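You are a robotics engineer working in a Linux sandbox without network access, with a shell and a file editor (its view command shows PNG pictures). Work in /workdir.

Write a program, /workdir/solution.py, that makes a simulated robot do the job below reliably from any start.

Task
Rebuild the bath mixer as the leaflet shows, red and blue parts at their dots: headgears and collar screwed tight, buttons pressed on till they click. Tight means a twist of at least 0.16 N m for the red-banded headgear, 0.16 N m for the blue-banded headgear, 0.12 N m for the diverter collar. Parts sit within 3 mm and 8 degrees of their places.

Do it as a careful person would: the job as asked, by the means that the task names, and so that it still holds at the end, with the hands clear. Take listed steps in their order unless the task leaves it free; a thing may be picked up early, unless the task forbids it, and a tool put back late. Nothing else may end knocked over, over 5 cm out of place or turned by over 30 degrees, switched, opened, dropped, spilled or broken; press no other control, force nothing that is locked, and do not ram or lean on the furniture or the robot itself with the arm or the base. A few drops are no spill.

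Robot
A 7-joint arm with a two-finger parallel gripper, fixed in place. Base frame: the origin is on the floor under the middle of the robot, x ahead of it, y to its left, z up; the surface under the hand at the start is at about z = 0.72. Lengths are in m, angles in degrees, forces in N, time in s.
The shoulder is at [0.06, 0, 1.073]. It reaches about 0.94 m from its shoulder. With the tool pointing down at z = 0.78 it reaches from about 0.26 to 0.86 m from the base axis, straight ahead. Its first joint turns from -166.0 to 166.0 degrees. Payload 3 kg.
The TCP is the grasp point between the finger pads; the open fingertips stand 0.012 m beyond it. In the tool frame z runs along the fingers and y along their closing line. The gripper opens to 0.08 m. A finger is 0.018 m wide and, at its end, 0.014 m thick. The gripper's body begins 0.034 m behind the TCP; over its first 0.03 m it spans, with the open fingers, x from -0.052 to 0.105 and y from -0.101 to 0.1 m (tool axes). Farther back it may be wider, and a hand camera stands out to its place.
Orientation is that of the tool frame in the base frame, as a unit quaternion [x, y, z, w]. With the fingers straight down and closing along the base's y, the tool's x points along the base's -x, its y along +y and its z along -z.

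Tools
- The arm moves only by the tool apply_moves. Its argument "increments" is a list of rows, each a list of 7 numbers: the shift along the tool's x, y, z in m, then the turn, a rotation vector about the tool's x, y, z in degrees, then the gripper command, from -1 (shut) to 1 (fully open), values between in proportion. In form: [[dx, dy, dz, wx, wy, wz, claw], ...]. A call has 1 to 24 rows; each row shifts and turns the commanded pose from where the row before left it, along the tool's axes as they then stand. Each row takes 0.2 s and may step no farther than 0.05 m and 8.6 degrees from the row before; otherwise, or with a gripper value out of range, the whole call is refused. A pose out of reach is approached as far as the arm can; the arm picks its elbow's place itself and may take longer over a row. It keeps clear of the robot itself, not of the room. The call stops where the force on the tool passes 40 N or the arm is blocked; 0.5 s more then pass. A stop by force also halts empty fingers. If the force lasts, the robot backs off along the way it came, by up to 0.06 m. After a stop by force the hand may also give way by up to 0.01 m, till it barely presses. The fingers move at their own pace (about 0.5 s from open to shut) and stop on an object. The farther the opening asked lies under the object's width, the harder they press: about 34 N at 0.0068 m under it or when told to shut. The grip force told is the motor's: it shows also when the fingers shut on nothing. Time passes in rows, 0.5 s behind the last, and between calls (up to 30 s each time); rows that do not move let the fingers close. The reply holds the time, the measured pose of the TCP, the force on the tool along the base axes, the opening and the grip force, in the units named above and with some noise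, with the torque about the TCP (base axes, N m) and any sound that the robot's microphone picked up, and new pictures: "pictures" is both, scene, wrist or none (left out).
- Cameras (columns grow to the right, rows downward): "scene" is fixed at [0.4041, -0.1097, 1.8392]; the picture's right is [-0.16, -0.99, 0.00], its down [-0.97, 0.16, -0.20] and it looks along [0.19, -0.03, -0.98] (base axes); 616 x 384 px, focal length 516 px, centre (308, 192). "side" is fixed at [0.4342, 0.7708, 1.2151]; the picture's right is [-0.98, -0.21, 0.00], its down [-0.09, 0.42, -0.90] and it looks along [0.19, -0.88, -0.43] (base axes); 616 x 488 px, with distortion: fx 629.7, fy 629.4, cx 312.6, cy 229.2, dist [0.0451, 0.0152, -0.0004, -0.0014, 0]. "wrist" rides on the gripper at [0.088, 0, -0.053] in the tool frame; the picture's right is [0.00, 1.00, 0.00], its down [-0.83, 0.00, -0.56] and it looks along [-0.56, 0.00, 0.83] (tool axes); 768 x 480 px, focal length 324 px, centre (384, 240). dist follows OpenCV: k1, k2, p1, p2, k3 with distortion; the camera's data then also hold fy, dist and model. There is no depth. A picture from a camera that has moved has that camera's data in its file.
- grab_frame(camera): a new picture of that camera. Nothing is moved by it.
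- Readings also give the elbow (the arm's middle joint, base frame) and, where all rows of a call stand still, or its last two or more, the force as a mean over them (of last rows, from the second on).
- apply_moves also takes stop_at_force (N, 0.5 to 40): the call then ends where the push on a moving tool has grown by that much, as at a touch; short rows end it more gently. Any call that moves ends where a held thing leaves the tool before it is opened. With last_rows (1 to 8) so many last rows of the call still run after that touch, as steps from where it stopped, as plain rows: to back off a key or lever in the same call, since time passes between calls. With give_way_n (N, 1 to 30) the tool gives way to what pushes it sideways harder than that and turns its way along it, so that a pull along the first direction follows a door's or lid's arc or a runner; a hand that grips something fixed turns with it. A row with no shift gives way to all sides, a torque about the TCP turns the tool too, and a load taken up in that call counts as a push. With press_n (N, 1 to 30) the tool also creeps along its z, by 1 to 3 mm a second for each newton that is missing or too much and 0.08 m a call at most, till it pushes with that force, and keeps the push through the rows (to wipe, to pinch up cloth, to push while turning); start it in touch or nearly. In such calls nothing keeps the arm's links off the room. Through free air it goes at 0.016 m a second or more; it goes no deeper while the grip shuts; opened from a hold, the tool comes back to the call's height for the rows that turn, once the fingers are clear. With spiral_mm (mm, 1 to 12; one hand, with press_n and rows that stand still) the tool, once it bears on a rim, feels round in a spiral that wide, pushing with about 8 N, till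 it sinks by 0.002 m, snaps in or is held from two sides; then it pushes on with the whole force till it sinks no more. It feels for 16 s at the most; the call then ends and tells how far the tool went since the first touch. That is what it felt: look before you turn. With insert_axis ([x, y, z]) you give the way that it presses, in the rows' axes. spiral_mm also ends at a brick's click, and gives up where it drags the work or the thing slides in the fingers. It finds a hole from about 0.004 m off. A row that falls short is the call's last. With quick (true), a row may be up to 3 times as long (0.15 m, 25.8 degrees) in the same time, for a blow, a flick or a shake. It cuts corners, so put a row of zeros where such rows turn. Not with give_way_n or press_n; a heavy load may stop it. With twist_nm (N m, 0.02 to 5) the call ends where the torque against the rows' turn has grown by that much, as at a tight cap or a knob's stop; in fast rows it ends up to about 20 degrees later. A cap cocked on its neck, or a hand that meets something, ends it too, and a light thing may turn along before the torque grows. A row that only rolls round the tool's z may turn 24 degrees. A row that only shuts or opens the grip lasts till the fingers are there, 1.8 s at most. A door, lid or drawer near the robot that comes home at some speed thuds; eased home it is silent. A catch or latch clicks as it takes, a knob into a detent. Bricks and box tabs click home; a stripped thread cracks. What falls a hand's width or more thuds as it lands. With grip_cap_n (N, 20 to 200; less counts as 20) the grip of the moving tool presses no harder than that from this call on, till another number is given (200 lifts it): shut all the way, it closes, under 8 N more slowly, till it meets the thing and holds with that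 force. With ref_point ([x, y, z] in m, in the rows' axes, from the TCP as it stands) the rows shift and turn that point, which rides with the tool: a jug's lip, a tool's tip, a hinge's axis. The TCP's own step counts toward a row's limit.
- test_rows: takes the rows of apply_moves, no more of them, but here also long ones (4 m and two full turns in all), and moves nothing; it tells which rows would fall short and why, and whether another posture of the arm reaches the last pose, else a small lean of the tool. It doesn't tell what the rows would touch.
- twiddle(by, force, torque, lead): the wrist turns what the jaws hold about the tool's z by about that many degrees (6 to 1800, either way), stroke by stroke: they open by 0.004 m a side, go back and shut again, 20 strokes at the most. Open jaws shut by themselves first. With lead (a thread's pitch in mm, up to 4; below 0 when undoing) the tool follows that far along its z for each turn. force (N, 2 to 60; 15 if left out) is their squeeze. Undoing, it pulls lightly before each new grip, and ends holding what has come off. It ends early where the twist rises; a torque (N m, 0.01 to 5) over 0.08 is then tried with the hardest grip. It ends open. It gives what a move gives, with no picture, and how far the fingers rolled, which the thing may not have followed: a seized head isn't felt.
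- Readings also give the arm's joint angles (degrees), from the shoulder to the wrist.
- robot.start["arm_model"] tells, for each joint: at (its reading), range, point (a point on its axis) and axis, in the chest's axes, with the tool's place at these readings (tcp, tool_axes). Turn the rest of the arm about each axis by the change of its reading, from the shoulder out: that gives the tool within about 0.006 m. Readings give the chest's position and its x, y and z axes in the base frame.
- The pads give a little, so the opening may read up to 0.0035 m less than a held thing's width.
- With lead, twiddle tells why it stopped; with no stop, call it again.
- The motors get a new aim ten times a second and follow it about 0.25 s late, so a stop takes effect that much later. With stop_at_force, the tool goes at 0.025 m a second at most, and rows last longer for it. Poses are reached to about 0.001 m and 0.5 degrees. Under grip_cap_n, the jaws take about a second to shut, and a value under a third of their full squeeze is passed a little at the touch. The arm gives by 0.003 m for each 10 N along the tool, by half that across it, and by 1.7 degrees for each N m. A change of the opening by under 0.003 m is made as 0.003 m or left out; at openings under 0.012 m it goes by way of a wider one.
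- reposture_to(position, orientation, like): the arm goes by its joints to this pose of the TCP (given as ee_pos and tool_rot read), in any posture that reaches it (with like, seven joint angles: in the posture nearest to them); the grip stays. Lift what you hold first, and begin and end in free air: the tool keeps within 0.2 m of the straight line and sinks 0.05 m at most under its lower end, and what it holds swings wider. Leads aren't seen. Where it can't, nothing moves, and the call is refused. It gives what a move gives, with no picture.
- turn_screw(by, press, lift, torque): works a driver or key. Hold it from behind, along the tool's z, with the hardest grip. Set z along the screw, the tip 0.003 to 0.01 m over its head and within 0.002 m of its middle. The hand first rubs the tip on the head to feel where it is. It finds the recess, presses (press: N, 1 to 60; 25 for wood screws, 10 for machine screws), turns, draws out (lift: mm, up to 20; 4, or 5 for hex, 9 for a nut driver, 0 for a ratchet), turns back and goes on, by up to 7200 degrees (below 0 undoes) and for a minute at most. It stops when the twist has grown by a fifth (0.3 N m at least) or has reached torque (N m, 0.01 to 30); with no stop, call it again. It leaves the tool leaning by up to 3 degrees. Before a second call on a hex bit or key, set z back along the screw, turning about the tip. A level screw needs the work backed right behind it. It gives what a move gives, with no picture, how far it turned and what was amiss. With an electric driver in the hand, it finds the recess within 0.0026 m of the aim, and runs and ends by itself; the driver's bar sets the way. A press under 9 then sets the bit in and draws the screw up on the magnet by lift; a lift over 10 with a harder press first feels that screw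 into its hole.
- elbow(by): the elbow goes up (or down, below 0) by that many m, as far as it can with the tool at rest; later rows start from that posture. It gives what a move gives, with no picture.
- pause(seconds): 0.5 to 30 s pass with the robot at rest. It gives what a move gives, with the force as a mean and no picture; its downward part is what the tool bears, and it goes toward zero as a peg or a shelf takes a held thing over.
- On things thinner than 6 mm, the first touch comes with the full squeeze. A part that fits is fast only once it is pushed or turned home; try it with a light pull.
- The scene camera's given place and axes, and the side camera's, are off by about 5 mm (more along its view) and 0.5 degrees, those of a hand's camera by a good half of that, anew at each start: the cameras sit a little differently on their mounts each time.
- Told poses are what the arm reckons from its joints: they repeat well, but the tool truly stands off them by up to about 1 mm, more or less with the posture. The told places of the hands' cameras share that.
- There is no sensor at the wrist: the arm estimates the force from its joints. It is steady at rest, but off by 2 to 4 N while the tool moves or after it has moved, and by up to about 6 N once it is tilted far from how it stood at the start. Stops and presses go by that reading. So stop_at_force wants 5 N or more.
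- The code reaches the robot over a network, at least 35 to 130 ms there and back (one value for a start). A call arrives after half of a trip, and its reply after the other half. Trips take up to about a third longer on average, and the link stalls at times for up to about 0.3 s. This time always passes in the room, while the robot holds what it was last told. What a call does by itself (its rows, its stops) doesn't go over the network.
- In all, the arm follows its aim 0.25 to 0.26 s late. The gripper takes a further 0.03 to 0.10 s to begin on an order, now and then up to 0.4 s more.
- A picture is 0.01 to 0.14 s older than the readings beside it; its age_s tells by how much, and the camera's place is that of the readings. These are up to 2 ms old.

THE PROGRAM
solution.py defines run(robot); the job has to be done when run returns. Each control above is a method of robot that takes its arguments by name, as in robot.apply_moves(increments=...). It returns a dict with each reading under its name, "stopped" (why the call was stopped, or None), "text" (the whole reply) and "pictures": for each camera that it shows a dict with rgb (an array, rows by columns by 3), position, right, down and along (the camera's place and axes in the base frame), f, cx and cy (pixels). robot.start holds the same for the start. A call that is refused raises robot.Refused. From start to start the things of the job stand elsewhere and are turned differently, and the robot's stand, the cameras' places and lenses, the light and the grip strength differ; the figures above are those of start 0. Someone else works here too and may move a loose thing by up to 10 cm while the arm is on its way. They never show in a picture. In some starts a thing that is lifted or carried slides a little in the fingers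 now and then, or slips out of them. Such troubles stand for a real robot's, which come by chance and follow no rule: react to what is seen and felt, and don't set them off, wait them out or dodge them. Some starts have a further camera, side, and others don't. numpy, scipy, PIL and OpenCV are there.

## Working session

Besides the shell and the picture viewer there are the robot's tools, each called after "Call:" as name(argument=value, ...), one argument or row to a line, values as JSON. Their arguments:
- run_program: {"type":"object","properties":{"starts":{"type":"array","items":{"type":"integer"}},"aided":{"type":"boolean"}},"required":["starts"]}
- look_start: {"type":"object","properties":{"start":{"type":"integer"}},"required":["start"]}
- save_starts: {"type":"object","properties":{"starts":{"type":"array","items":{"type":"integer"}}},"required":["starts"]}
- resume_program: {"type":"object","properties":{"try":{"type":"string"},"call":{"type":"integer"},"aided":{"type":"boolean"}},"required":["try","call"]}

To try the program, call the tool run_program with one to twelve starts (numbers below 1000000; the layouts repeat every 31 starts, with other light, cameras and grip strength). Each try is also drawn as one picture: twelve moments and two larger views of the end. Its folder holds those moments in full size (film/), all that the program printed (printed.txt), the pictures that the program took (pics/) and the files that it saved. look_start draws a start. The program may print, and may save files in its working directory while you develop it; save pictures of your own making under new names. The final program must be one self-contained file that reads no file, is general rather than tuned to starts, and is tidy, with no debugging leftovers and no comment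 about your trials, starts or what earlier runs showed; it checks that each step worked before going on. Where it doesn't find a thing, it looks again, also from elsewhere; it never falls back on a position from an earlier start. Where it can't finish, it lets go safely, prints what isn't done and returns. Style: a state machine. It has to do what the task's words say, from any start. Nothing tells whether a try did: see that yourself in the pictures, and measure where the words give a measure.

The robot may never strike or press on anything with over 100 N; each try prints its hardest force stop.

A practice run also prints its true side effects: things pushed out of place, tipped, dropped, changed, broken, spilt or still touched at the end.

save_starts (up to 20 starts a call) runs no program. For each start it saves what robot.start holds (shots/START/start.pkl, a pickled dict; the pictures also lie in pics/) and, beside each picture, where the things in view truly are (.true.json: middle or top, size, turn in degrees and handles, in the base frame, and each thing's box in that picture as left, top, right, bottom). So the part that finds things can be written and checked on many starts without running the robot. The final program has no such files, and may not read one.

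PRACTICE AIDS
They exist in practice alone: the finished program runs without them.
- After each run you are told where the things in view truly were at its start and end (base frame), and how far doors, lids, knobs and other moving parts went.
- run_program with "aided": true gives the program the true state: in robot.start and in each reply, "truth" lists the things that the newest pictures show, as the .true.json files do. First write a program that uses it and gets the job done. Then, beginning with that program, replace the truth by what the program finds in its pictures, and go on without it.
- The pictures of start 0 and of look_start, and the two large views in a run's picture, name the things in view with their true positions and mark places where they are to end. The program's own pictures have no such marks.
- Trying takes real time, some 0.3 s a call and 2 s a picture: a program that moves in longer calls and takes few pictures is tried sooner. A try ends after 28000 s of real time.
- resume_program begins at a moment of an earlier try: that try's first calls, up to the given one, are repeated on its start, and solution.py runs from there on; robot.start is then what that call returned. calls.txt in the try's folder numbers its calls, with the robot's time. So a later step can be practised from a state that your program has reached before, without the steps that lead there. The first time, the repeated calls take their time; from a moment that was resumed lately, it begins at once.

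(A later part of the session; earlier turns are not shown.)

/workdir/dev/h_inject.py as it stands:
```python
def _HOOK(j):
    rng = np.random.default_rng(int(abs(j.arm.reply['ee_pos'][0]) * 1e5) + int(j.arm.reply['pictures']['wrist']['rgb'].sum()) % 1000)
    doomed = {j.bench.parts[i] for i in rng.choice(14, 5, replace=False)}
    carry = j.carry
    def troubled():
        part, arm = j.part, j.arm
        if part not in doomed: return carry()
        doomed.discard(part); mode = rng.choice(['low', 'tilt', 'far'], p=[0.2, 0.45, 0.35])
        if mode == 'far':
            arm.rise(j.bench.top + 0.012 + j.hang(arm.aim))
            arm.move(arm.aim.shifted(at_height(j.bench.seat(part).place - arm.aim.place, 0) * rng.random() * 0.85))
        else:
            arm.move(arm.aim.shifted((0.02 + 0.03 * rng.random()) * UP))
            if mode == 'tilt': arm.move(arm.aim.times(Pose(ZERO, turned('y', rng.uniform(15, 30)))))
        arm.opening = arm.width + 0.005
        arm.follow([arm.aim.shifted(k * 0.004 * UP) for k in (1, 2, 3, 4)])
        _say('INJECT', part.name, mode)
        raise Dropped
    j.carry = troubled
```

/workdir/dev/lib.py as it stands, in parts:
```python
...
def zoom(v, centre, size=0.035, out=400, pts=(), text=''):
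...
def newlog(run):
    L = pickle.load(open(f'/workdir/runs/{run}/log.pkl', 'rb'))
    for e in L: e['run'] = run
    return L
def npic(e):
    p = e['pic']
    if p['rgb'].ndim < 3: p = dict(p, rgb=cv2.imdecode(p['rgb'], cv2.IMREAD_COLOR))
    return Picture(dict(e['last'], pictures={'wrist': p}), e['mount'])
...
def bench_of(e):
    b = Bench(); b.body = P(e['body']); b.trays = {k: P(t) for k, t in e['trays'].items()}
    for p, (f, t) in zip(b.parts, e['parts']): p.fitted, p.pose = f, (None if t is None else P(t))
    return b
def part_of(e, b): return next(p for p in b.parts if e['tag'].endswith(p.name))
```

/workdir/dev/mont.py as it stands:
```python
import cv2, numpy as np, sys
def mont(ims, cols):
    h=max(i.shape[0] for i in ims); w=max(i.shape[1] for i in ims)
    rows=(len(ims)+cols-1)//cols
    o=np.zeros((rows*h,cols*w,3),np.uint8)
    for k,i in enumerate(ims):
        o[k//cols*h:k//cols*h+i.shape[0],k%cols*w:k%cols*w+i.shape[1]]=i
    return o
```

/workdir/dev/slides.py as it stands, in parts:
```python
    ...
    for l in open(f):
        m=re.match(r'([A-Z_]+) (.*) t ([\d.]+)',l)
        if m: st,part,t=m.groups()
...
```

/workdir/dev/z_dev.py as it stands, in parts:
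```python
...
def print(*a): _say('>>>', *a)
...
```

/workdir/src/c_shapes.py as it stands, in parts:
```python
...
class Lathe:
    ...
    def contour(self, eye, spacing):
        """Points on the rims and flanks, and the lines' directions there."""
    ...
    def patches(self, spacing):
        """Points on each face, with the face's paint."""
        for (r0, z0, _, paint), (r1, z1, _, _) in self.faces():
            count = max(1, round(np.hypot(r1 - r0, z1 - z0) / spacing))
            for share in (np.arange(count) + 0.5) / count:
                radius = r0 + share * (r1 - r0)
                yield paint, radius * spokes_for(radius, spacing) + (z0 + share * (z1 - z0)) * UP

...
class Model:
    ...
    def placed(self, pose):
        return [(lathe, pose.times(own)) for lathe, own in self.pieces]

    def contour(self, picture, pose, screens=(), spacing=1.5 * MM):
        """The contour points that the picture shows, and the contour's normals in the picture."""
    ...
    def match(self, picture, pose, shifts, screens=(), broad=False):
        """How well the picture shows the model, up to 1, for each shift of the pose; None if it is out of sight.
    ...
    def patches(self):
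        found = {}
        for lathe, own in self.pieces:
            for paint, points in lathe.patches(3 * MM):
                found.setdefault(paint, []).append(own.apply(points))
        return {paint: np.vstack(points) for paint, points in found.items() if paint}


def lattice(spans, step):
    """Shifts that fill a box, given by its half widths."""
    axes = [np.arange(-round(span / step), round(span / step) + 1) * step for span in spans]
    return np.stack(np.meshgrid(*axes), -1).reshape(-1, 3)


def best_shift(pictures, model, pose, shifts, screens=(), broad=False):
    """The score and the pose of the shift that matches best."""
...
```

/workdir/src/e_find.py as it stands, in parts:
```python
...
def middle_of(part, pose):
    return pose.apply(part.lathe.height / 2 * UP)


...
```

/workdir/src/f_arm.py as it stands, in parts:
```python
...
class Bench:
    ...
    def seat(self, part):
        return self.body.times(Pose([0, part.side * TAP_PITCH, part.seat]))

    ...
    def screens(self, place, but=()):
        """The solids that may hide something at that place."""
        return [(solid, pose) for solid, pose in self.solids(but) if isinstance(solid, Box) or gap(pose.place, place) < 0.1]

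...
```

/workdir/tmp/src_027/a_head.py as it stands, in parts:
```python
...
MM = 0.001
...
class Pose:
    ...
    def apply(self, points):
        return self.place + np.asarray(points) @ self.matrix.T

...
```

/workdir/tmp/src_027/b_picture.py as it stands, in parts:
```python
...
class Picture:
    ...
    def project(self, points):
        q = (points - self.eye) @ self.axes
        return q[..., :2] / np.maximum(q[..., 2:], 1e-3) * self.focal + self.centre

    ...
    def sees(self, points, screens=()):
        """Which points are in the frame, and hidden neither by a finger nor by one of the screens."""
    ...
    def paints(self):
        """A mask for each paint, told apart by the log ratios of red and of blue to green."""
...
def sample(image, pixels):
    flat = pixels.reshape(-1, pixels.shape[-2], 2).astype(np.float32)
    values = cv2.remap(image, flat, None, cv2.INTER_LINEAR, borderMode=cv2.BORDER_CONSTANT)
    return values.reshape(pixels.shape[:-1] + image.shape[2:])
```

Call:
run_program(
  starts=[0,1,2,4,7,12,16,17],
  aided=true,
)

```text
start 0: the program ran to its end; ended at 1683 s after 783 calls; force stops 0; side effects: none; picture: runs/028_start0/film.png
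truly, at the start (base frame, m): bath mixer body middle [0.665, -0.084, 0.766], turned -80.0 degrees; tap jumper middle [0.58, 0.27, 0.737], turned -90.0 degrees; fibre sealing ring middle [0.58, 0.15, 0.734], turned -90.0 degrees; bell shroud middle [0.65, 0.15, 0.742], turned -90.0 degrees; crosshead handle middle [0.708, 0.268, 0.732], turned -45.0 degrees; tap jumper middle [0.58, -0.31, 0.737], turned -90.0 degrees; fibre sealing ring middle [0.58, -0.43, 0.734], turned -90.0 degrees; bell shroud middle [0.65, -0.43, 0.742], turned -90.0 degrees; crosshead handle middle [0.708, -0.312, 0.732], turned -45.0 degrees; diverter piston middle [0.716, 0.138, 0.747], turned -90.0 degrees; red-banded headgear middle [0.64, 0.27, 0.754], turned -90.0 degrees; red tap button middle [0.714, 0.198, 0.73], turned -90.0 degrees; blue-banded headgear middle [0.64, -0.31, 0.754], turned -90.0 degrees; blue tap button middle [0.714, -0.382, 0.73], turned -90.0 degrees; diverter collar middle [0.716, -0.442, 0.731], turned -90.0 degrees; hot tap tray middle [0.648, 0.21, 0.728], turned -90.0 degrees
truly, at the end (base frame, m): bath mixer body middle [0.666, -0.084, 0.766], turned -80.0 degrees; tap jumper middle [0.682, 0.01, 0.802], turned -121.0 degrees; fibre sealing ring middle [0.682, 0.01, 0.797], turned -110.0 degrees; bell shroud middle [0.682, 0.01, 0.813], turned -46.0 degrees; crosshead handle middle [0.714, 0.263, 0.732], turned -46.0 degrees; tap jumper middle [0.712, -0.167, 0.802], turned -71.0 degrees; fibre sealing ring middle [0.713, -0.168, 0.797], turned -109.0 degrees; bell shroud middle [0.571, -0.274, 0.744], turned 108.0 degrees; crosshead handle middle [0.705, -0.31, 0.732], turned -45.0 degrees; diverter piston middle [0.697, -0.079, 0.813], turned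 -101.0 degrees; red-banded headgear middle [0.681, 0.01, 0.826], turned -77.0 degrees; red tap button middle [0.719, 0.193, 0.73], turned -91.0 degrees; blue-banded headgear middle [0.712, -0.168, 0.826], turned -32.0 degrees; blue tap button middle [0.713, -0.381, 0.73], turned -89.0 degrees; diverter collar middle [0.697, -0.079, 0.809], turned -30.0 degrees; cold tap tray middle [0.647, -0.37, 0.728], turned -89.0 degrees
settle rms [0.3 0.3 0.3] | >>> Not done: cold shroud, hot handle, cold handle, hot button, cold button. t=1682.7 real=2148 cpu=465 MEASURE_BODY:1 SURVEY:11 MEASURE:37 PICK:29 CARRY:12 SEARCH:21 INSERT:9 PRESS:1 CHECK:9 PULL_TRAY:1 SCREW:3 TIGHTEN:3 PUT_DOWN:1 GIVE_UP:1 RETURN_TRAYS:2

start 1: the program ran to its end; ended at 819 s after 403 calls; force stops 0; side effects: none; picture: runs/028_start1/film.png
truly, at the start (base frame, m): bath mixer body middle [0.557, 0.382, 0.766], turned -43.0 degrees; tap jumper middle [0.29, 0.601, 0.737], turned -45.0 degrees; fibre sealing ring middle [0.375, 0.516, 0.734], turned -45.0 degrees; bell shroud middle [0.424, 0.566, 0.742], turned -45.0 degrees; crosshead handle middle [0.382, 0.69, 0.732], turned 0.0 degrees; tap jumper middle [0.698, 0.204, 0.737], turned -54.0 degrees; fibre sealing ring middle [0.769, 0.107, 0.734], turned -54.0 degrees; bell shroud middle [0.825, 0.148, 0.742], turned -54.0 degrees; crosshead handle middle [0.802, 0.278, 0.732], turned -9.0 degrees; diverter piston middle [0.48, 0.604, 0.747], turned -45.0 degrees; red-banded headgear middle [0.332, 0.643, 0.754], turned -45.0 degrees; red tap button middle [0.472, 0.652, 0.73], turned 153.0 degrees; blue-banded headgear middle [0.746, 0.239, 0.754], turned -54.0 degrees; blue tap button middle [0.848, 0.225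, 0.73], turned -54.0 degrees; diverter collar middle [0.885, 0.178, 0.731], turned -54.0 degrees; hot tap tray middle [0.381, 0.607, 0.728], turned -45.0 degrees
truly, at the end (base frame, m): bath mixer body middle [0.556, 0.382, 0.766], turned -43.0 degrees; tap jumper middle [0.512, 0.466, 0.802], turned -89.0 degrees; fibre sealing ring middle [0.375, 0.516, 0.734], turned -45.0 degrees; bell shroud middle [0.424, 0.566, 0.742], turned -45.0 degrees; crosshead handle middle [0.382, 0.69, 0.732], turned 0.0 degrees; tap jumper middle [0.642, 0.343, 0.802], turned -47.0 degrees; fibre sealing ring middle [0.768, 0.106, 0.734], turned -54.0 degrees; bell shroud middle [0.823, 0.146, 0.742], turned -54.0 degrees; crosshead handle middle [0.802, 0.276, 0.732], turned -9.0 degrees; diverter piston middle [0.577, 0.405, 0.813], turned -65.0 degrees; red-banded headgear middle [0.332, 0.643, 0.754], turned -45.0 degrees; red tap button middle [0.429, 0.678, 0.73], turned 156.0 degrees; blue-banded headgear middle [0.744, 0.237, 0.754], turned -67.0 degrees; blue tap button middle [0.847, 0.222, 0.73], turned -54.0 degrees; diverter collar middle [0.577, 0.404, 0.809], turned 29.0 degrees; cold tap tray middle [0.787, 0.193, 0.728], turned -54.0 degrees
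settle rms [0.2 0.2 0.3] | >>> Not done: cold jumper, hot ring, cold ring, hot headgear, cold headgear, hot shroud, cold shroud, hot handle, cold handle, hot button, cold button. t=819.2 real=938 cpu=134 MEASURE_BODY:1 SURVEY:5 MEASURE:25 PICK:24 CARRY:5 INSERT:4 PRESS:1 CHECK:4 PULL_TRAY:1 SCREW:1 TIGHTEN:1 SEARCH:21 GIVE_UP:1 RETURN_TRAYS:2

start 2: the program ran to its end; ended at 1730 s after 1012 calls; force stops 0; side effects: none; picture: runs/028_start2/film.png
truly, at the start (base frame, m): bath mixer body middle [0.635, -0.096, 0.766], turned -89.0 degrees; tap jumper middle [0.58, 0.27, 0.737], turned -90.0 degrees; fibre sealing ring middle [0.58, 0.15, 0.734], turned -90.0 degrees; bell shroud middle [0.65, 0.15, 0.742], turned -90.0 degrees; crosshead handle middle [0.708, 0.268, 0.732], turned -45.0 degrees; tap jumper middle [0.58, -0.31, 0.737], turned -90.0 degrees; fibre sealing ring middle [0.58, -0.43, 0.734], turned -90.0 degrees; bell shroud middle [0.662, -0.416, 0.742], turned 173.0 degrees; crosshead handle middle [0.708, -0.312, 0.732], turned -45.0 degrees; diverter piston middle [0.716, 0.138, 0.747], turned -90.0 degrees; red-banded headgear middle [0.64, 0.27, 0.754], turned -90.0 degrees; red tap button middle [0.714, 0.198, 0.73], turned -90.0 degrees; blue-banded headgear middle [0.64, -0.31, 0.754], turned -90.0 degrees; blue tap button middle [0.741, -0.391, 0.73], turned 26.0 degrees; diverter collar middle [0.716, -0.442, 0.731], turned -90.0 degrees
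truly, at the end (base frame, m): bath mixer body middle [0.635, -0.095, 0.766], turned -89.0 degrees; tap jumper middle [0.665, -0.005, 0.802], turned -119.0 degrees; fibre sealing ring middle [0.665, -0.004, 0.797], turned -109.0 degrees; bell shroud middle [0.665, -0.004, 0.813], turned -99.0 degrees; crosshead handle middle [0.665, -0.004, 0.84], turned 2.0 degrees; tap jumper middle [0.668, -0.185, 0.802], turned -71.0 degrees; fibre sealing ring middle [0.668, -0.185, 0.797], turned -81.0 degrees; bell shroud middle [0.668, -0.185, 0.813], turned -165.0 degrees; crosshead handle middle [0.668, -0.184, 0.84], turned -89.0 degrees; diverter piston middle [0.666, -0.094, 0.813], turned -111.0 degrees; red-banded headgear middle [0.664, -0.005, 0.826], turned -88.0 degrees; red tap button middle [0.664, -0.005, 0.855], turned 76.0 degrees; blue-banded headgear middle [0.668, -0.185, 0.826], turned -43.0 degrees; blue tap button middle [0.668, -0.185, 0.855], turned 6.0 degrees; diverter collar middle [0.666, -0.095, 0.809], turned -24.0 degrees; cold tap tray middle [0.646, -0.369, 0.728], turned -90.0 degrees
settle rms [0.3 0.5 0.4] | >>> The mixer is rebuilt. t=1730.3 real=2346 cpu=149 MEASURE_BODY:1 SURVEY:15 MEASURE:25 PICK:24 CARRY:21 INSERT:16 PRESS:3 PULL_TRAY:1 SCREW:3 TIGHTEN:3 SEARCH:5 PUT_DOWN:5 RETURN_TRAYS:2

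start 4: the program ran to its end; ended at 494 s after 187 calls; force stops 0; side effects: none; picture: runs/028_start4/film.png
truly, at the start (base frame, m): bath mixer body middle [0.427, 0.505, 0.766], turned -46.0 degrees; tap jumper middle [0.149, 0.742, 0.737], turned -45.0 degrees; fibre sealing ring middle [0.233, 0.658, 0.734], turned -45.0 degrees; bell shroud middle [0.263, 0.723, 0.742], turned 138.0 degrees; crosshead handle middle [0.241, 0.832, 0.732], turned 0.0 degrees; tap jumper middle [0.559, 0.332, 0.737], turned -45.0 degrees; fibre sealing ring middle [0.644, 0.247, 0.734], turned -45.0 degrees; bell shroud middle [0.693, 0.297, 0.742], turned -45.0 degrees; crosshead handle middle [0.651, 0.421, 0.732], turned 0.0 degrees; diverter piston middle [0.338, 0.745, 0.747], turned -45.0 degrees; red-banded headgear middle [0.191, 0.785, 0.754], turned -45.0 degrees; red tap button middle [0.312, 0.769, 0.73], turned -97.0 degrees; blue-banded headgear middle [0.601, 0.375, 0.754], turned -45.0 degrees; blue tap button middle [0.704, 0.376, 0.73], turned -45.0 degrees; diverter collar middle [0.748, 0.335, 0.731], turned -45.0 degrees
truly, at the end (base frame, m): bath mixer body middle [0.427, 0.505, 0.766], turned -46.0 degrees; tap jumper middle [0.146, 0.74, 0.737], turned -45.0 degrees; fibre sealing ring middle [0.23, 0.655, 0.734], turned -45.0 degrees; bell shroud middle [0.26, 0.72, 0.742], turned 138.0 degrees; crosshead handle middle [0.238, 0.829, 0.732], turned 0.0 degrees; tap jumper middle [0.559, 0.332, 0.737], turned -45.0 degrees; fibre sealing ring middle [0.644, 0.247, 0.734], turned -45.0 degrees; bell shroud middle [0.693, 0.297, 0.742], turned -45.0 degrees; crosshead handle middle [0.651, 0.421, 0.732], turned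 0.0 degrees; diverter piston middle [0.324, 0.628, 0.728], turned 157.0 degrees; red-banded headgear middle [0.189, 0.783, 0.754], turned -45.0 degrees; red tap button middle [0.309, 0.765, 0.73], turned -98.0 degrees; blue-banded headgear middle [0.601, 0.375, 0.754], turned -45.0 degrees; blue tap button middle [0.704, 0.376, 0.73], turned -45.0 degrees; diverter collar middle [0.748, 0.335, 0.731], turned -45.0 degrees; hot tap tray middle [0.236, 0.746, 0.728], turned -45.0 degrees
 | >>> Not done: diverter piston, diverter collar, hot jumper, cold jumper, hot ring, cold ring, hot headgear, cold headgear, hot shroud, cold shroud, hot handle, cold handle, hot button, cold button. t=494.0 real=589 cpu=171 MEASURE_BODY:1 SURVEY:2 MEASURE:20 PULL_TRAY:1 PICK:19 CARRY:1 SEARCH:19 GIVE_UP:1 RETURN_TRAYS:2

start 7: the program ran to its end; ended at 286 s after 123 calls; force stops 0; side effects: none; picture: runs/028_start7/film.png
truly, at the start (base frame, m): bath mixer body middle [0.633, -0.113, 0.766], turned -92.0 degrees; tap jumper middle [0.58, 0.22, 0.737], turned -90.0 degrees; fibre sealing ring middle [0.58, 0.1, 0.734], turned -90.0 degrees; bell shroud middle [0.65, 0.1, 0.742], turned -90.0 degrees; crosshead handle middle [0.708, 0.218, 0.732], turned -45.0 degrees; tap jumper middle [0.58, -0.36, 0.737], turned -90.0 degrees; fibre sealing ring middle [0.58, -0.48, 0.734], turned -90.0 degrees; bell shroud middle [0.65, -0.48, 0.742], turned -90.0 degrees; crosshead handle middle [0.708, -0.362, 0.732], turned -45.0 degrees; diverter piston middle [0.716, 0.088, 0.747], turned -90.0 degrees; red-banded headgear middle [0.64, 0.22, 0.754], turned -90.0 degrees; red tap button middle [0.739, 0.137, 0.73], turned -112.0 degrees; blue-banded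 headgear middle [0.64, -0.36, 0.754], turned -90.0 degrees; blue tap button middle [0.714, -0.432, 0.73], turned -90.0 degrees; diverter collar middle [0.716, -0.492, 0.731], turned -90.0 degrees; cold tap tray middle [0.648, -0.42, 0.728], turned -90.0 degrees
truly, at the end (base frame, m): bath mixer body middle [0.633, -0.113, 0.766], turned -92.0 degrees; tap jumper middle [0.58, 0.22, 0.737], turned -90.0 degrees; fibre sealing ring middle [0.58, 0.1, 0.734], turned -90.0 degrees; bell shroud middle [0.65, 0.1, 0.742], turned -90.0 degrees; crosshead handle middle [0.708, 0.218, 0.732], turned -45.0 degrees; tap jumper middle [0.58, -0.36, 0.737], turned -90.0 degrees; fibre sealing ring middle [0.58, -0.48, 0.734], turned -90.0 degrees; bell shroud middle [0.65, -0.48, 0.742], turned -90.0 degrees; crosshead handle middle [0.708, -0.362, 0.732], turned -45.0 degrees; diverter piston middle [0.772, 0.024, 0.728], turned 64.0 degrees; red-banded headgear middle [0.64, 0.22, 0.754], turned -90.0 degrees; red tap button middle [0.739, 0.137, 0.73], turned -112.0 degrees; blue-banded headgear middle [0.64, -0.36, 0.754], turned -90.0 degrees; blue tap button middle [0.714, -0.432, 0.73], turned -90.0 degrees; diverter collar middle [0.716, -0.492, 0.731], turned -90.0 degrees; hot tap tray middle [0.648, 0.16, 0.728], turned -90.0 degrees
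 | >>> Not done: diverter piston, diverter collar, hot jumper, cold jumper, hot ring, cold ring, hot headgear, cold headgear, hot shroud, cold shroud, hot handle, cold handle, hot button, cold button. t=285.7 real=320 cpu=78 MEASURE_BODY:1 SURVEY:1 MEASURE:8 PICK:1 CARRY:1 CHECK:1 SEARCH:4 GIVE_UP:1 RETURN_TRAYS:1

start 12: the program ran to its end; ended at 1966 s after 979 calls; force stops 0; side effects: bm bell cold was dropped, not set down; bm cross cold was dropped, not set down; bm gear hot was dropped, not set down; picture: runs/028_start12/film.png
truly, at the start (base frame, m): bath mixer body middle [0.517, 0.491, 0.766], turned -49.0 degrees; tap jumper middle [0.219, 0.672, 0.737], turned -45.0 degrees; fibre sealing ring middle [0.304, 0.587, 0.734], turned -45.0 degrees; bell shroud middle [0.325, 0.649, 0.742], turned -38.0 degrees; crosshead handle middle [0.311, 0.761, 0.732], turned 0.0 degrees; tap jumper middle [0.632, 0.277, 0.737], turned -49.0 degrees; fibre sealing ring middle [0.71, 0.186, 0.734], turned -49.0 degrees; bell shroud middle [0.763, 0.232, 0.742], turned -49.0 degrees; crosshead handle middle [0.731, 0.359, 0.732], turned -4.0 degrees; diverter piston middle [0.409, 0.674, 0.747], turned -45.0 degrees; red-banded headgear middle [0.262, 0.714, 0.754], turned -45.0 degrees; red tap button middle [0.365, 0.716, 0.73], turned -45.0 degrees; blue-banded headgear middle [0.678, 0.316, 0.754], turned -49.0 degrees; blue tap button middle [0.781, 0.31, 0.73], turned -49.0 degrees; diverter collar middle [0.821, 0.265, 0.731], turned -49.0 degrees
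truly, at the end (base frame, m): bath mixer body middle [0.517, 0.491, 0.766], turned -49.0 degrees; tap jumper middle [0.481, 0.579, 0.802], turned -74.0 degrees; fibre sealing ring middle [0.481, 0.579, 0.797], turned -64.0 degrees; bell shroud middle [0.481, 0.579, 0.813], turned -56.0 degrees; crosshead handle middle [0.481, 0.578, 0.84], turned -49.0 degrees; tap jumper middle [0.599, 0.443, 0.802], turned -29.0 degrees; fibre sealing ring middle [0.599, 0.443, 0.797], turned -18.0 degrees; bell shroud middle [0.599, 0.443, 0.813], turned 23.0 degrees; crosshead handle middle [0.647, 0.401, 0.74], turned 1.0 degrees; diverter piston middle [0.54, 0.511, 0.813], turned -66.0 degrees; red-banded headgear middle [0.48, 0.578, 0.826], turned 20.0 degrees; red tap button middle [0.364, 0.714, 0.73], turned -45.0 degrees; blue-banded headgear middle [0.599, 0.443, 0.826], turned -5.0 degrees; blue tap button middle [0.779, 0.305, 0.73], turned -51.0 degrees; diverter collar middle [0.54, 0.511, 0.809], turned 39.0 degrees; cold tap tray middle [0.721, 0.273, 0.728], turned -51.0 degrees
settle rms [0.3 0.3 0.5] | >>> Not done: cold handle, hot button, cold button. t=1966.3 real=2564 cpu=447 MEASURE_BODY:1 MEASURE:40 PICK:38 CARRY:17 SEARCH:25 INSERT:12 PRESS:1 CHECK:11 PULL_TRAY:2 SCREW:3 TIGHTEN:3 PUT_DOWN:2 GIVE_UP:1 RETURN_TRAYS:3

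start 16: the program ran to its end; ended at 587 s after 254 calls; force stops 0; side effects: none; picture: runs/028_start16/film.png
truly, at the start (base frame, m): bath mixer body middle [0.614, 0.015, 0.766], turned -98.0 degrees; tap jumper middle [0.58, 0.37, 0.737], turned -90.0 degrees; fibre sealing ring middle [0.58, 0.25, 0.734], turned -90.0 degrees; bell shroud middle [0.65, 0.25, 0.742], turned -90.0 degrees; crosshead handle middle [0.708, 0.368, 0.732], turned -45.0 degrees; tap jumper middle [0.58, -0.21, 0.737], turned -90.0 degrees; fibre sealing ring middle [0.58, -0.33, 0.734], turned -90.0 degrees; bell shroud middle [0.65, -0.33, 0.742], turned -90.0 degrees; crosshead handle middle [0.708, -0.212, 0.732], turned -45.0 degrees; diverter piston middle [0.716, 0.238, 0.747], turned -90.0 degrees; red-banded headgear middle [0.64, 0.37, 0.754], turned -90.0 degrees; red tap button middle [0.727, 0.3, 0.73], turned 52.0 degrees; blue-banded headgear middle [0.64, -0.21, 0.754], turned -90.0 degrees; blue tap button middle [0.735, -0.295, 0.73], turned -42.0 degrees; diverter collar middle [0.716, -0.342, 0.731], turned -90.0 degrees
truly, at the end (base frame, m): bath mixer body middle [0.614, 0.015, 0.766], turned -98.0 degrees; tap jumper middle [0.58, 0.37, 0.737], turned -90.0 degrees; fibre sealing ring middle [0.58, 0.25, 0.734], turned -90.0 degrees; bell shroud middle [0.65, 0.25, 0.742], turned -90.0 degrees; crosshead handle middle [0.708, 0.368, 0.732], turned -45.0 degrees; tap jumper middle [0.58, -0.21, 0.737], turned -90.0 degrees; fibre sealing ring middle [0.58, -0.33, 0.734], turned -90.0 degrees; bell shroud middle [0.65, -0.33, 0.742], turned -90.0 degrees; crosshead handle middle [0.708, -0.212, 0.732], turned -45.0 degrees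; diverter piston middle [0.645, 0.011, 0.813], turned -107.0 degrees; red-banded headgear middle [0.64, 0.37, 0.754], turned -90.0 degrees; red tap button middle [0.727, 0.3, 0.73], turned 52.0 degrees; blue-banded headgear middle [0.64, -0.21, 0.754], turned -90.0 degrees; blue tap button middle [0.735, -0.295, 0.73], turned -42.0 degrees; diverter collar middle [0.681, -0.209, 0.738], turned 109.0 degrees; cold tap tray middle [0.648, -0.27, 0.728], turned -90.0 degrees
rms [0.2 0.1 0.2] | >>> Not done: diverter collar, hot jumper, cold jumper, hot ring, cold ring, hot headgear, cold headgear, hot shroud, cold shroud, hot handle, cold handle, hot button, cold button. t=587.0 real=742 cpu=205 MEASURE_BODY:1 SURVEY:2 MEASURE:21 PICK:21 CARRY:2 INSERT:1 PRESS:1 CHECK:1 SEARCH:20 GIVE_UP:1 RETURN_TRAYS:1

start 17: the program ran to its end; ended at 761 s after 382 calls; force stops 0; side effects: none; picture: runs/028_start17/film.png
truly, at the start (base frame, m): bath mixer body middle [0.704, -0.075, 0.766], turned -91.0 degrees; tap jumper middle [0.68, 0.27, 0.737], turned -90.0 degrees; fibre sealing ring middle [0.68, 0.15, 0.734], turned -90.0 degrees; bell shroud middle [0.732, 0.19, 0.742], turned 90.0 degrees; crosshead handle middle [0.808, 0.268, 0.732], turned -45.0 degrees; tap jumper middle [0.68, -0.31, 0.737], turned -90.0 degrees; fibre sealing ring middle [0.68, -0.43, 0.734], turned -90.0 degrees; bell shroud middle [0.708, -0.37, 0.742], turned -164.0 degrees; crosshead handle middle [0.808, -0.312, 0.732], turned -45.0 degrees; diverter piston middle [0.816, 0.138, 0.747], turned -90.0 degrees; red-banded headgear middle [0.74, 0.27, 0.754], turned -90.0 degrees; red tap button middle [0.837, 0.181, 0.73], turned 135.0 degrees; blue-banded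 headgear middle [0.74, -0.31, 0.754], turned -90.0 degrees; blue tap button middle [0.814, -0.382, 0.73], turned -90.0 degrees; diverter collar middle [0.816, -0.442, 0.731], turned -90.0 degrees; hot tap tray middle [0.748, 0.21, 0.728], turned -90.0 degrees
truly, at the end (base frame, m): bath mixer body middle [0.704, -0.075, 0.766], turned -91.0 degrees; tap jumper middle [0.736, 0.014, 0.802], turned -112.0 degrees; fibre sealing ring middle [0.68, 0.15, 0.734], turned -90.0 degrees; bell shroud middle [0.732, 0.19, 0.742], turned 90.0 degrees; crosshead handle middle [0.808, 0.268, 0.732], turned -45.0 degrees; tap jumper middle [0.732, -0.167, 0.802], turned -71.0 degrees; fibre sealing ring middle [0.675, -0.431, 0.734], turned -91.0 degrees; bell shroud middle [0.704, -0.371, 0.742], turned -165.0 degrees; crosshead handle middle [0.803, -0.314, 0.732], turned -46.0 degrees; diverter piston middle [0.735, -0.076, 0.813], turned -113.0 degrees; red-banded headgear middle [0.74, 0.27, 0.754], turned -90.0 degrees; red tap button middle [0.837, 0.181, 0.73], turned 135.0 degrees; blue-banded headgear middle [0.737, -0.311, 0.754], turned -90.0 degrees; blue tap button middle [0.81, -0.384, 0.73], turned -90.0 degrees; diverter collar middle [0.735, -0.076, 0.809], turned -17.0 degrees; cold tap tray middle [0.744, -0.371, 0.728], turned -90.0 degrees
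settle rms [0.2 0.2 0.3] | >>> Not done: cold jumper, hot ring, cold ring, hot headgear, cold headgear, hot shroud, cold shroud, hot handle, cold handle, hot button, cold button. t=761.4 real=879 cpu=117 MEASURE_BODY:1 SURVEY:5 MEASURE:24 PICK:23 CARRY:4 INSERT:4 PRESS:1 CHECK:4 PULL_TRAY:1 SCREW:1 TIGHTEN:1 SEARCH:19 GIVE_UP:1 RETURN_TRAYS:2
```

```bash
cd /workdir; for s in 1 17 4 7 16; do echo "=== $s"; grep -A24 "INJECT" runs/028_start$s/trace.txt | tail -25 | cut -c1-190; done
```

```text
=== 1
INJECT hot jumper far
>>> The hot jumper slipped out of the fingers.
    goal-seat [ 65.6 -62.1  14. ] F [-0.8, -0.1, -3.4]
SEARCH hot jumper t 303.9
    leads #34 ['err [-1.5  1.5 -1.5] tilt 0 yaw -45.0 lean 0']
MEASURE hot jumper t 306.4
    pin #36 0.81 z 3.8 lean 0.0 yaw 43.1 err [-1.3  1.2  0.3] tilt 0 yaw -45.0
    any #36 0.81 z 3.8 lean 0.3 yaw 43.9 err [-1.2  1.2  0.3] tilt 0 yaw -45.0
PICK hot jumper t 314.6
    grip wrist 34 tilt 0 open 25 cost 0.0 room 2.3
    gripped [ 0.2  0.  26.1] w 8.7 g 44.1
CARRY hot jumper t 338.1
    held #39 0.58 [ 0.2  0.  26.1] lean 0.0 w 8.7 err [-1.   1.3  0.1] tilt 1 yaw -89.0
    goal-seat [-0.2 -0.1  0. ] F [0.3, -0.9, -2.3]
INSERT hot jumper t 342.6
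    held #40 0.57 [ 0.2  0.  26.1] lean 0.0 w 8.7 err [-0.7  0.9  0.4] tilt 1 yaw -89.0
    goal-seat [-0.3 -0.1  0. ] F [0.7, 1.0, -2.2]
CHECK hot jumper t 355.9
    on_ #42 0.58 z 68.1 lean 0.0 yaw 0.0 err [-1.5  1.4 -0.4] tilt 0 yaw -89.0
>>> The hot jumper is fitted.
NEXT_PART hot jumper t 363.2
SURVEY cold jumper t 363.2
    leads #43 ['err [-1.5  1.5  0.5] tilt 0 yaw -54.0 lean 0']
MEASURE cold jumper t 368.8
    pin #45 0.72 z 4.0 lean 0.0 yaw 43.1 err [-1.1  1.4  0.5] tilt 0 yaw -54.0
=== 17
=== 4
INJECT diverter piston far
>>> The diverter piston slipped out of the fingers.
SEARCH diverter piston t 101.4
    leads #18 ['err [-1.8 -0.7  1.8] tilt 95 yaw 157.0 lean 95']
MEASURE diverter piston t 103.7
    pin #20 0.42 z 6.6 lean 95.0 yaw -7.1 err [ 0.4 -0.5 -3.4] tilt 95 yaw 157.0
    any #20 0.47 z 9.6 lean 96.1 yaw -7.0 err [-1.   0.3 -0.9] tilt 95 yaw 157.0
PICK diverter piston t 113.6
    grip None
SEARCH diverter piston t 113.6
    leads #21 ['err [-1.3 -0.7  1.8] tilt 95 yaw 157.0 lean 95']
MEASURE diverter piston t 123.6
    pin #23 0.48 z 9.0 lean 95.0 yaw -7.1 err [-1.1  0.6 -1. ] tilt 95 yaw 157.0
    any #23 0.50 z 9.0 lean 95.7 yaw -6.7 err [-1.   0.7 -1.2] tilt 95 yaw 157.0
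PICK diverter piston t 132.3
    grip None
SEARCH diverter piston t 132.3
    leads #24 ['err [-1.3 -0.7  1.8] tilt 95 yaw 157.0 lean 95']
MEASURE diverter piston t 144.2
    pin #26 0.47 z 9.4 lean 95.0 yaw -7.1 err [-1.1  0.3 -0.6] tilt 95 yaw 157.0
    any #26 0.48 z 9.3 lean 95.2 yaw -5.9 err [-0.9  0.5 -0.8] tilt 95 yaw 157.0
PICK diverter piston t 153.1
    grip None
SEARCH diverter piston t 153.1
    leads #27 ['err [-1.3 -0.2  1.8] tilt 95 yaw 157.0 lean 95']
=== 7
=== 16
INJECT diverter collar far
>>> The diverter collar slipped out of the fingers.
    goal-seat [  0.1   0.2 -12. ] F [-0.4, 1.0, -1.3]
SEARCH diverter collar t 135.0
    leads #24 ['err [ 7.  -2.5 -9. ] tilt 151 yaw 111.0 lean 180', 'err [ 0.5 25.6  0. ] tilt 151 yaw 111.0 lean 90']
MEASURE diverter collar t 137.5
    pin #26 0.48 z 17.8 lean 180.0 yaw 7.6 err [ 4.6 -1.8 -7.2] tilt 151 yaw 111.0
    any #26 0.69 z 23.2 lean 152.0 yaw -22.0 err [ 1.9 -0.  -0.9] tilt 151 yaw 111.0
PICK diverter collar t 145.6
    grip wrist 66 tilt 0 open 47 cost 20.0 room -4.0
    stop in row 8: the force on the tool ch  F [0.0, 0.4, -0.1] T -0.03 wrist 66 w 46.8 z 0.7526 
SEARCH diverter collar t 162.8
    leads #27 ['err [ 3.5 -3.5 -9. ] tilt 151 yaw 111.0 lean 180', 'err [14.2 12.2  0. ] tilt 151 yaw 111.0 lean 90']
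MEASURE diverter collar t 167.8
    pin #29 0.46 z 20.6 lean 180.0 yaw 7.6 err [ 2.7 -0.6 -4.4] tilt 151 yaw 111.0
    any #29 0.69 z 23.2 lean 150.0 yaw -0.5 err [ 1.  -0.2 -0.8] tilt 151 yaw 111.0
PICK diverter collar t 175.2
    grip wrist 65 tilt 0 open 47 cost 20.0 room -3.6
    stop in row 8: the force on the tool ch  F [-0.7, 2.6, 3.1] T -0.09 wrist 65 w 46.8 z 0.7523 
SEARCH diverter collar t 191.3
    leads #30 ['err [ 1.  -0.5 -9. ] tilt 151 yaw 111.0 lean 0', 'err [12.7 13.2  0. ] tilt 151 yaw 111.0 lean 90']
MEASURE diverter collar t 196.5
    pin #32 0.37 z 4.4 lean 0.0 yaw 7.6 err [ 0.7 -1.2 -6.6] tilt 151 yaw 111.0
    any #32 0.74 z 23.2 lean 150.7 yaw 6.6 err [ 1.3  0.3 -0.9] tilt 151 yaw 111.0
PICK diverter collar t 206.5
```

```bash
cd /workdir && cat > dev/tr.py <<'EOF'
# tr.py RUN PART [n]: the trace lines of one part
import sys,re
on=False; k=0
for l in open(f'/workdir/runs/{sys.argv[1]}/trace.txt'):
    m=re.match(r'([A-Z_]+) (.*) t ([\d.]+)',l)
    if m: on=sys.argv[2] in m.group(2) and m.group(1)!='NEXT_PART'
    if on and 'goal-seat' not in l and 'take wrist' not in l:
        k+=1
        if k<=int((sys.argv[3:] or [40])[0]): print(l.rstrip().replace('the force on the tool','force')[:175])
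EOF
python3 dev/tr.py 028_start1 "cold jumper" 24; echo; python3 dev/tr.py 028_start17 "cold jumper" 24; echo;  python3 dev/tr.py 028_start7 "piston" 36
```

```text
SURVEY cold jumper t 363.2
    leads #43 ['err [-1.5  1.5  0.5] tilt 0 yaw -54.0 lean 0']
MEASURE cold jumper t 368.8
    pin #45 0.72 z 4.0 lean 0.0 yaw 43.1 err [-1.1  1.4  0.5] tilt 0 yaw -54.0
PICK cold jumper t 378.0
    grip wrist 5 tilt 0 open 25 cost 0.0 room 14.6
    gripped [ 0.3  0.  26.7] w 8.7 g 43.8
CARRY cold jumper t 394.0
    held #48 0.60 [ 0.3  0.  26.7] lean 0.1 w 8.7 err [-0.3  1.   0.3] tilt 0 yaw -47.0
INSERT cold jumper t 398.4
    held #49 0.48 [ 0.3  0.  26.7] lean 0.1 w 8.7 err [-0.3  0.9  0.2] tilt 0 yaw -47.0
CHECK cold jumper t 412.7
    on_ #51 0.28 z 68.3 lean 0.4 yaw 43.2 err [-0.7  0.7 -0.2] tilt 0 yaw -47.0
SEARCH cold jumper t 419.8
    leads #52 ['err [  40.8 -141.3  -72.4] tilt 0 yaw -47.0 lean 103']
MEASURE cold jumper t 430.2
    pin #54 0.22 z 18.9 lean 103.0 yaw -0.3 err [  41.4 -147.6  -66.2] tilt 0 yaw -47.0
    any #54 0.65 z 1.6 lean 0.0 yaw 43.2 err [  40.8 -147.1  -66.9] tilt 0 yaw -47.0
PICK cold jumper t 439.6
    grip None
SEARCH cold jumper t 439.6
    leads #55 ['err [  38.1 -145.1  -72.4] tilt 0 yaw -47.0 lean 103']
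MEASURE cold jumper t 447.5
    pin #57 -0.05 z 15.6 lean 103.0 yaw 22.4 err [  33.5 -150.5  -69.4] tilt 0 yaw -47.0

SURVEY cold jumper t 324.8
    leads #39 ['err [-0.5  0.   0.5] tilt 0 yaw -90.0 lean 0']
MEASURE cold jumper t 330.4
    pin #41 0.67 z 4.1 lean 0.0 yaw 1.4 err [-0.3 -0.1  0.6] tilt 0 yaw -90.0
PICK cold jumper t 339.1
    grip wrist 2 tilt 0 open 25 cost 0.0 room 16.2
    gripped [ 0.2 -0.  26.7] w 9.0 g 31.5
CARRY cold jumper t 353.9
    held #44 0.56 [ 0.2 -0.  26.7] lean 0.2 w 9.0 err [-0.8  0.1 -0.1] tilt 1 yaw -71.0
INSERT cold jumper t 358.5
    held #45 0.44 [ 0.2 -0.  26.7] lean 0.2 w 9.0 err [-0.5  0.4  0.4] tilt 1 yaw -71.0
CHECK cold jumper t 372.6
    on_ #47 0.38 z 85.7 lean 126.3 yaw 15.5 err [ 2.7 -2.7 -4.2] tilt 0 yaw -71.0
PICK cold jumper t 379.6
    grip wrist -64 tilt 0 open 25 cost 20.0 room -6.9
    stop in row 7: force ch  F [-1.7, -0.2, 1.6] T -0.09 wrist -64 w 25.2 z 0.8126
SEARCH cold jumper t 395.1
    leads #48 ['err [-121.9 -152.7  -72.4] tilt 0 yaw -71.0 lean 103', 'err [ -77.9 -156.2  -72.4] tilt 0 yaw -71.0 lean 103']
MEASURE cold jumper t 399.5
    pin #50 0.12 z 6.6 lean 103.0 yaw 14.4 err [-115.5 -143.1  -78.5] tilt 0 yaw -71.0
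    any #50 0.70 z -4.7 lean 7.7 yaw 1.5 err [-118.8 -144.2  -73.3] tilt 0 yaw -71.0
PICK cold jumper t 409.0
    grip None
SEARCH cold jumper t 409.0

SURVEY diverter piston t 32.3
    leads #11 ['err [-1.5  0.   0. ] tilt 0 yaw -90.0 lean 0']
MEASURE diverter piston t 38.2
    pin #13 0.76 z 4.1 lean 0.0 yaw 1.5 err [-0.7  0.1  0.1] tilt 0 yaw -90.0
PICK diverter piston t 46.6
    grip wrist 2 tilt 0 open 27 cost 0.0 room 19.1
    gripped [-0.3  0.  34.3] w 10.5 g 37.5
CARRY diverter piston t 63.2
>>> The diverter piston slipped out of the fingers.
CHECK diverter piston t 67.9
    on_ #17 0.23 z 75.7 lean 5.1 yaw 1.5 err [-110.  -140.5   90.6] tilt 95 yaw 64.0
SEARCH diverter piston t 74.7
    leads #20 ['err [-71.  -31.9  28.8] tilt 95 yaw 64.0 lean 95']
MEASURE diverter piston t 97.6
    pin #22 -0.14 z 31.3 lean 95.0 yaw 1.5 err [-69.7 -34.1  21.3] tilt 95 yaw 64.0
    any #22 0.08 z 1.5 lean 0.0 yaw 1.5 err [-93.6 -25.8  16.5] tilt 95 yaw 64.0
MEASURE diverter piston t 105.0
SEARCH diverter piston t 105.0
    leads #31 ['err [-477.1  271.6    1.8] tilt 95 yaw 64.0 lean 95', 'err [-497.9  319.4    1.8] tilt 95 yaw 64.0 lean 95']
MEASURE diverter piston t 160.9
    pin #33 -0.32 z 15.7 lean 95.0 yaw -7.5 err [-477.4  266.1    5.7] tilt 95 yaw 64.0
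    any #33 0.03 z -16.4 lean 38.9 yaw -9.1 err [-493.1  285.4   -6.5] tilt 95 yaw 64.0
MEASURE diverter piston t 172.7
    pin #35 -0.32 z 13.5 lean 95.0 yaw 17.8 err [-499.1  324.6    3.5] tilt 95 yaw 64.0
    any #35 -0.00 z -1.8 lean 0.0 yaw 1.5 err [-516.   333.6   13.2] tilt 95 yaw 64.0
MEASURE diverter piston t 186.1
SEARCH diverter piston t 186.1
    leads #36 ['err [-497.    27.9    1.8] tilt 95 yaw 64.0 lean 95']
MEASURE diverter piston t 201.1
    pin #38 -0.26 z 16.0 lean 95.0 yaw -1.5 err [-497.2   25.6    6. ] tilt 95 yaw 64.0
    any #38 0.12 z -11.3 lean 0.0 yaw 1.5 err [-512.3   48.2    3.7] tilt 95 yaw 64.0
MEASURE diverter piston t 213.1
SEARCH diverter piston t 213.1
    leads #48 []
GIVE_UP diverter piston t 276.6
RETURN_TRAYS diverter piston t 276.6
```

```bash
cd /workdir && ./py - <<'EOF'
from lib import *
ims=[]
for run,ns in (('028_start1',(41,42,50,51)),('028_start17',(37,38,46,47))):
    L=newlog(run)
    for n in ns:
        e=L[n]; v=npic(e); b=bench_of(e); p=part_of(e,b); pose=b.seat(p); scr=b.screens(pose.place,[p])
        sc,pp=best_shift([v],p.model,pose,lattice([0.0015,0.0015,0.001],.5*MM),scr)
        sh={}
        for paint,own in p.model.patches.items():
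            pts=pp.apply(own); pts=pts[v.sees(pts,p.model.placed(pp)+scr)]
            if len(pts)>=4: sh[paint]=(len(pts),round(float(sample(v.paints[paint],v.project(pts)[None]).mean()),2), v.rgb[tuple(v.project(pts).round().astype(int).T[::-1])].mean(0).round())
        print(e['tag'],round(sc,2),sh,len(p.model.contour(v,pp,scr,spacing=.002)[0]))
        ims.append(zoom(v,middle_of(p,pose),0.025,out=380,pts=[(p.model.contour(v,pp,scr,spacing=.002)[0],(255,0,255))],text=e['tag']))
cv2.imwrite('tmp/m1.png',mont(ims,4))
EOF
grep -h -A1 "^CHECK" runs/02[78]_*/trace.txt runs/022_*/trace.txt | grep -v "^--" | paste - - | awk '{k=$3; s=$8; if(s=="")next; print k, s}' | sort -k1,1 -k2,2n | awk '{a[$1]=a[$1]" "$2} END{for(k in a) print k, substr(a[k],1,90)}'
```

```text
41_CHECK_hot jumper 0.6 {'brass': (48, 0.85, array([105.,  77.,  35.]))} 60
42_CHECK_hot jumper 0.64 {'brass': (48, 0.69, array([142., 115.,  70.]))} 57
50_CHECK_cold jumper 0.14 {'brass': (47, 0.0, array([178., 162., 143.]))} 59
51_CHECK_cold jumper 0.47 {'brass': (46, 0.85, array([91., 65., 28.]))} 60
37_CHECK_hot jumper 0.46 {'brass': (48, 0.52, array([140., 121.,  79.]))} 57
38_CHECK_hot jumper 0.51 {'brass': (48, 0.92, array([104.,  81.,  35.]))} 63
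46_CHECK_cold jumper 0.42 {'brass': (45, 0.93, array([93., 73., 32.]))} 57
47_CHECK_cold jumper 0.11 {'brass': (47, 0.0, array([184., 175., 157.]))} 64
shroud  0.55 0.55 0.59 0.59 0.60 0.61 0.61 0.62 0.62 0.62 0.63 0.64 0.64 0.65 0.65 0.65 0.65 0.66
piston  0.23 0.46 0.49 0.52 0.53 0.53 0.53 0.53 0.56 0.56 0.57 0.58 0.58 0.58 0.59 0.59 0.60 0.61
headgear  0.66 0.68 0.69 0.69 0.70 0.71 0.73 0.74 0.76 0.76 0.76 0.76 0.76 0.76 0.77 0.77 0.77 0.77
ring  0.62 0.69 0.70 0.73 0.74 0.75 0.76 0.76 0.77 0.77 0.77 0.77 0.78 0.78 0.78 0.78 0.79 0.79
jumper  0.27 0.28 0.32 0.32 0.32 0.34 0.36 0.37 0.38 0.39 0.40 0.42 0.43 0.44 0.45 0.48 0.48 0.49
handle  0.46 0.47 0.47 0.47 0.47 0.48 0.48 0.48 0.49 0.49 0.50 0.50 0.50 0.50 0.51 0.51 0.51 0.51
button  0.66 0.67 0.69 0.69 0.70 0.70 0.70 0.70 0.71 0.71 0.71 0.72 0.72 0.73 0.73 0.73 0.74 0.74
collar  0.48 0.49 0.49 0.52 0.53 0.54 0.54 0.55 0.55 0.55 0.56 0.56 0.56 0.56 0.57 0.57 0.57 0.57
```

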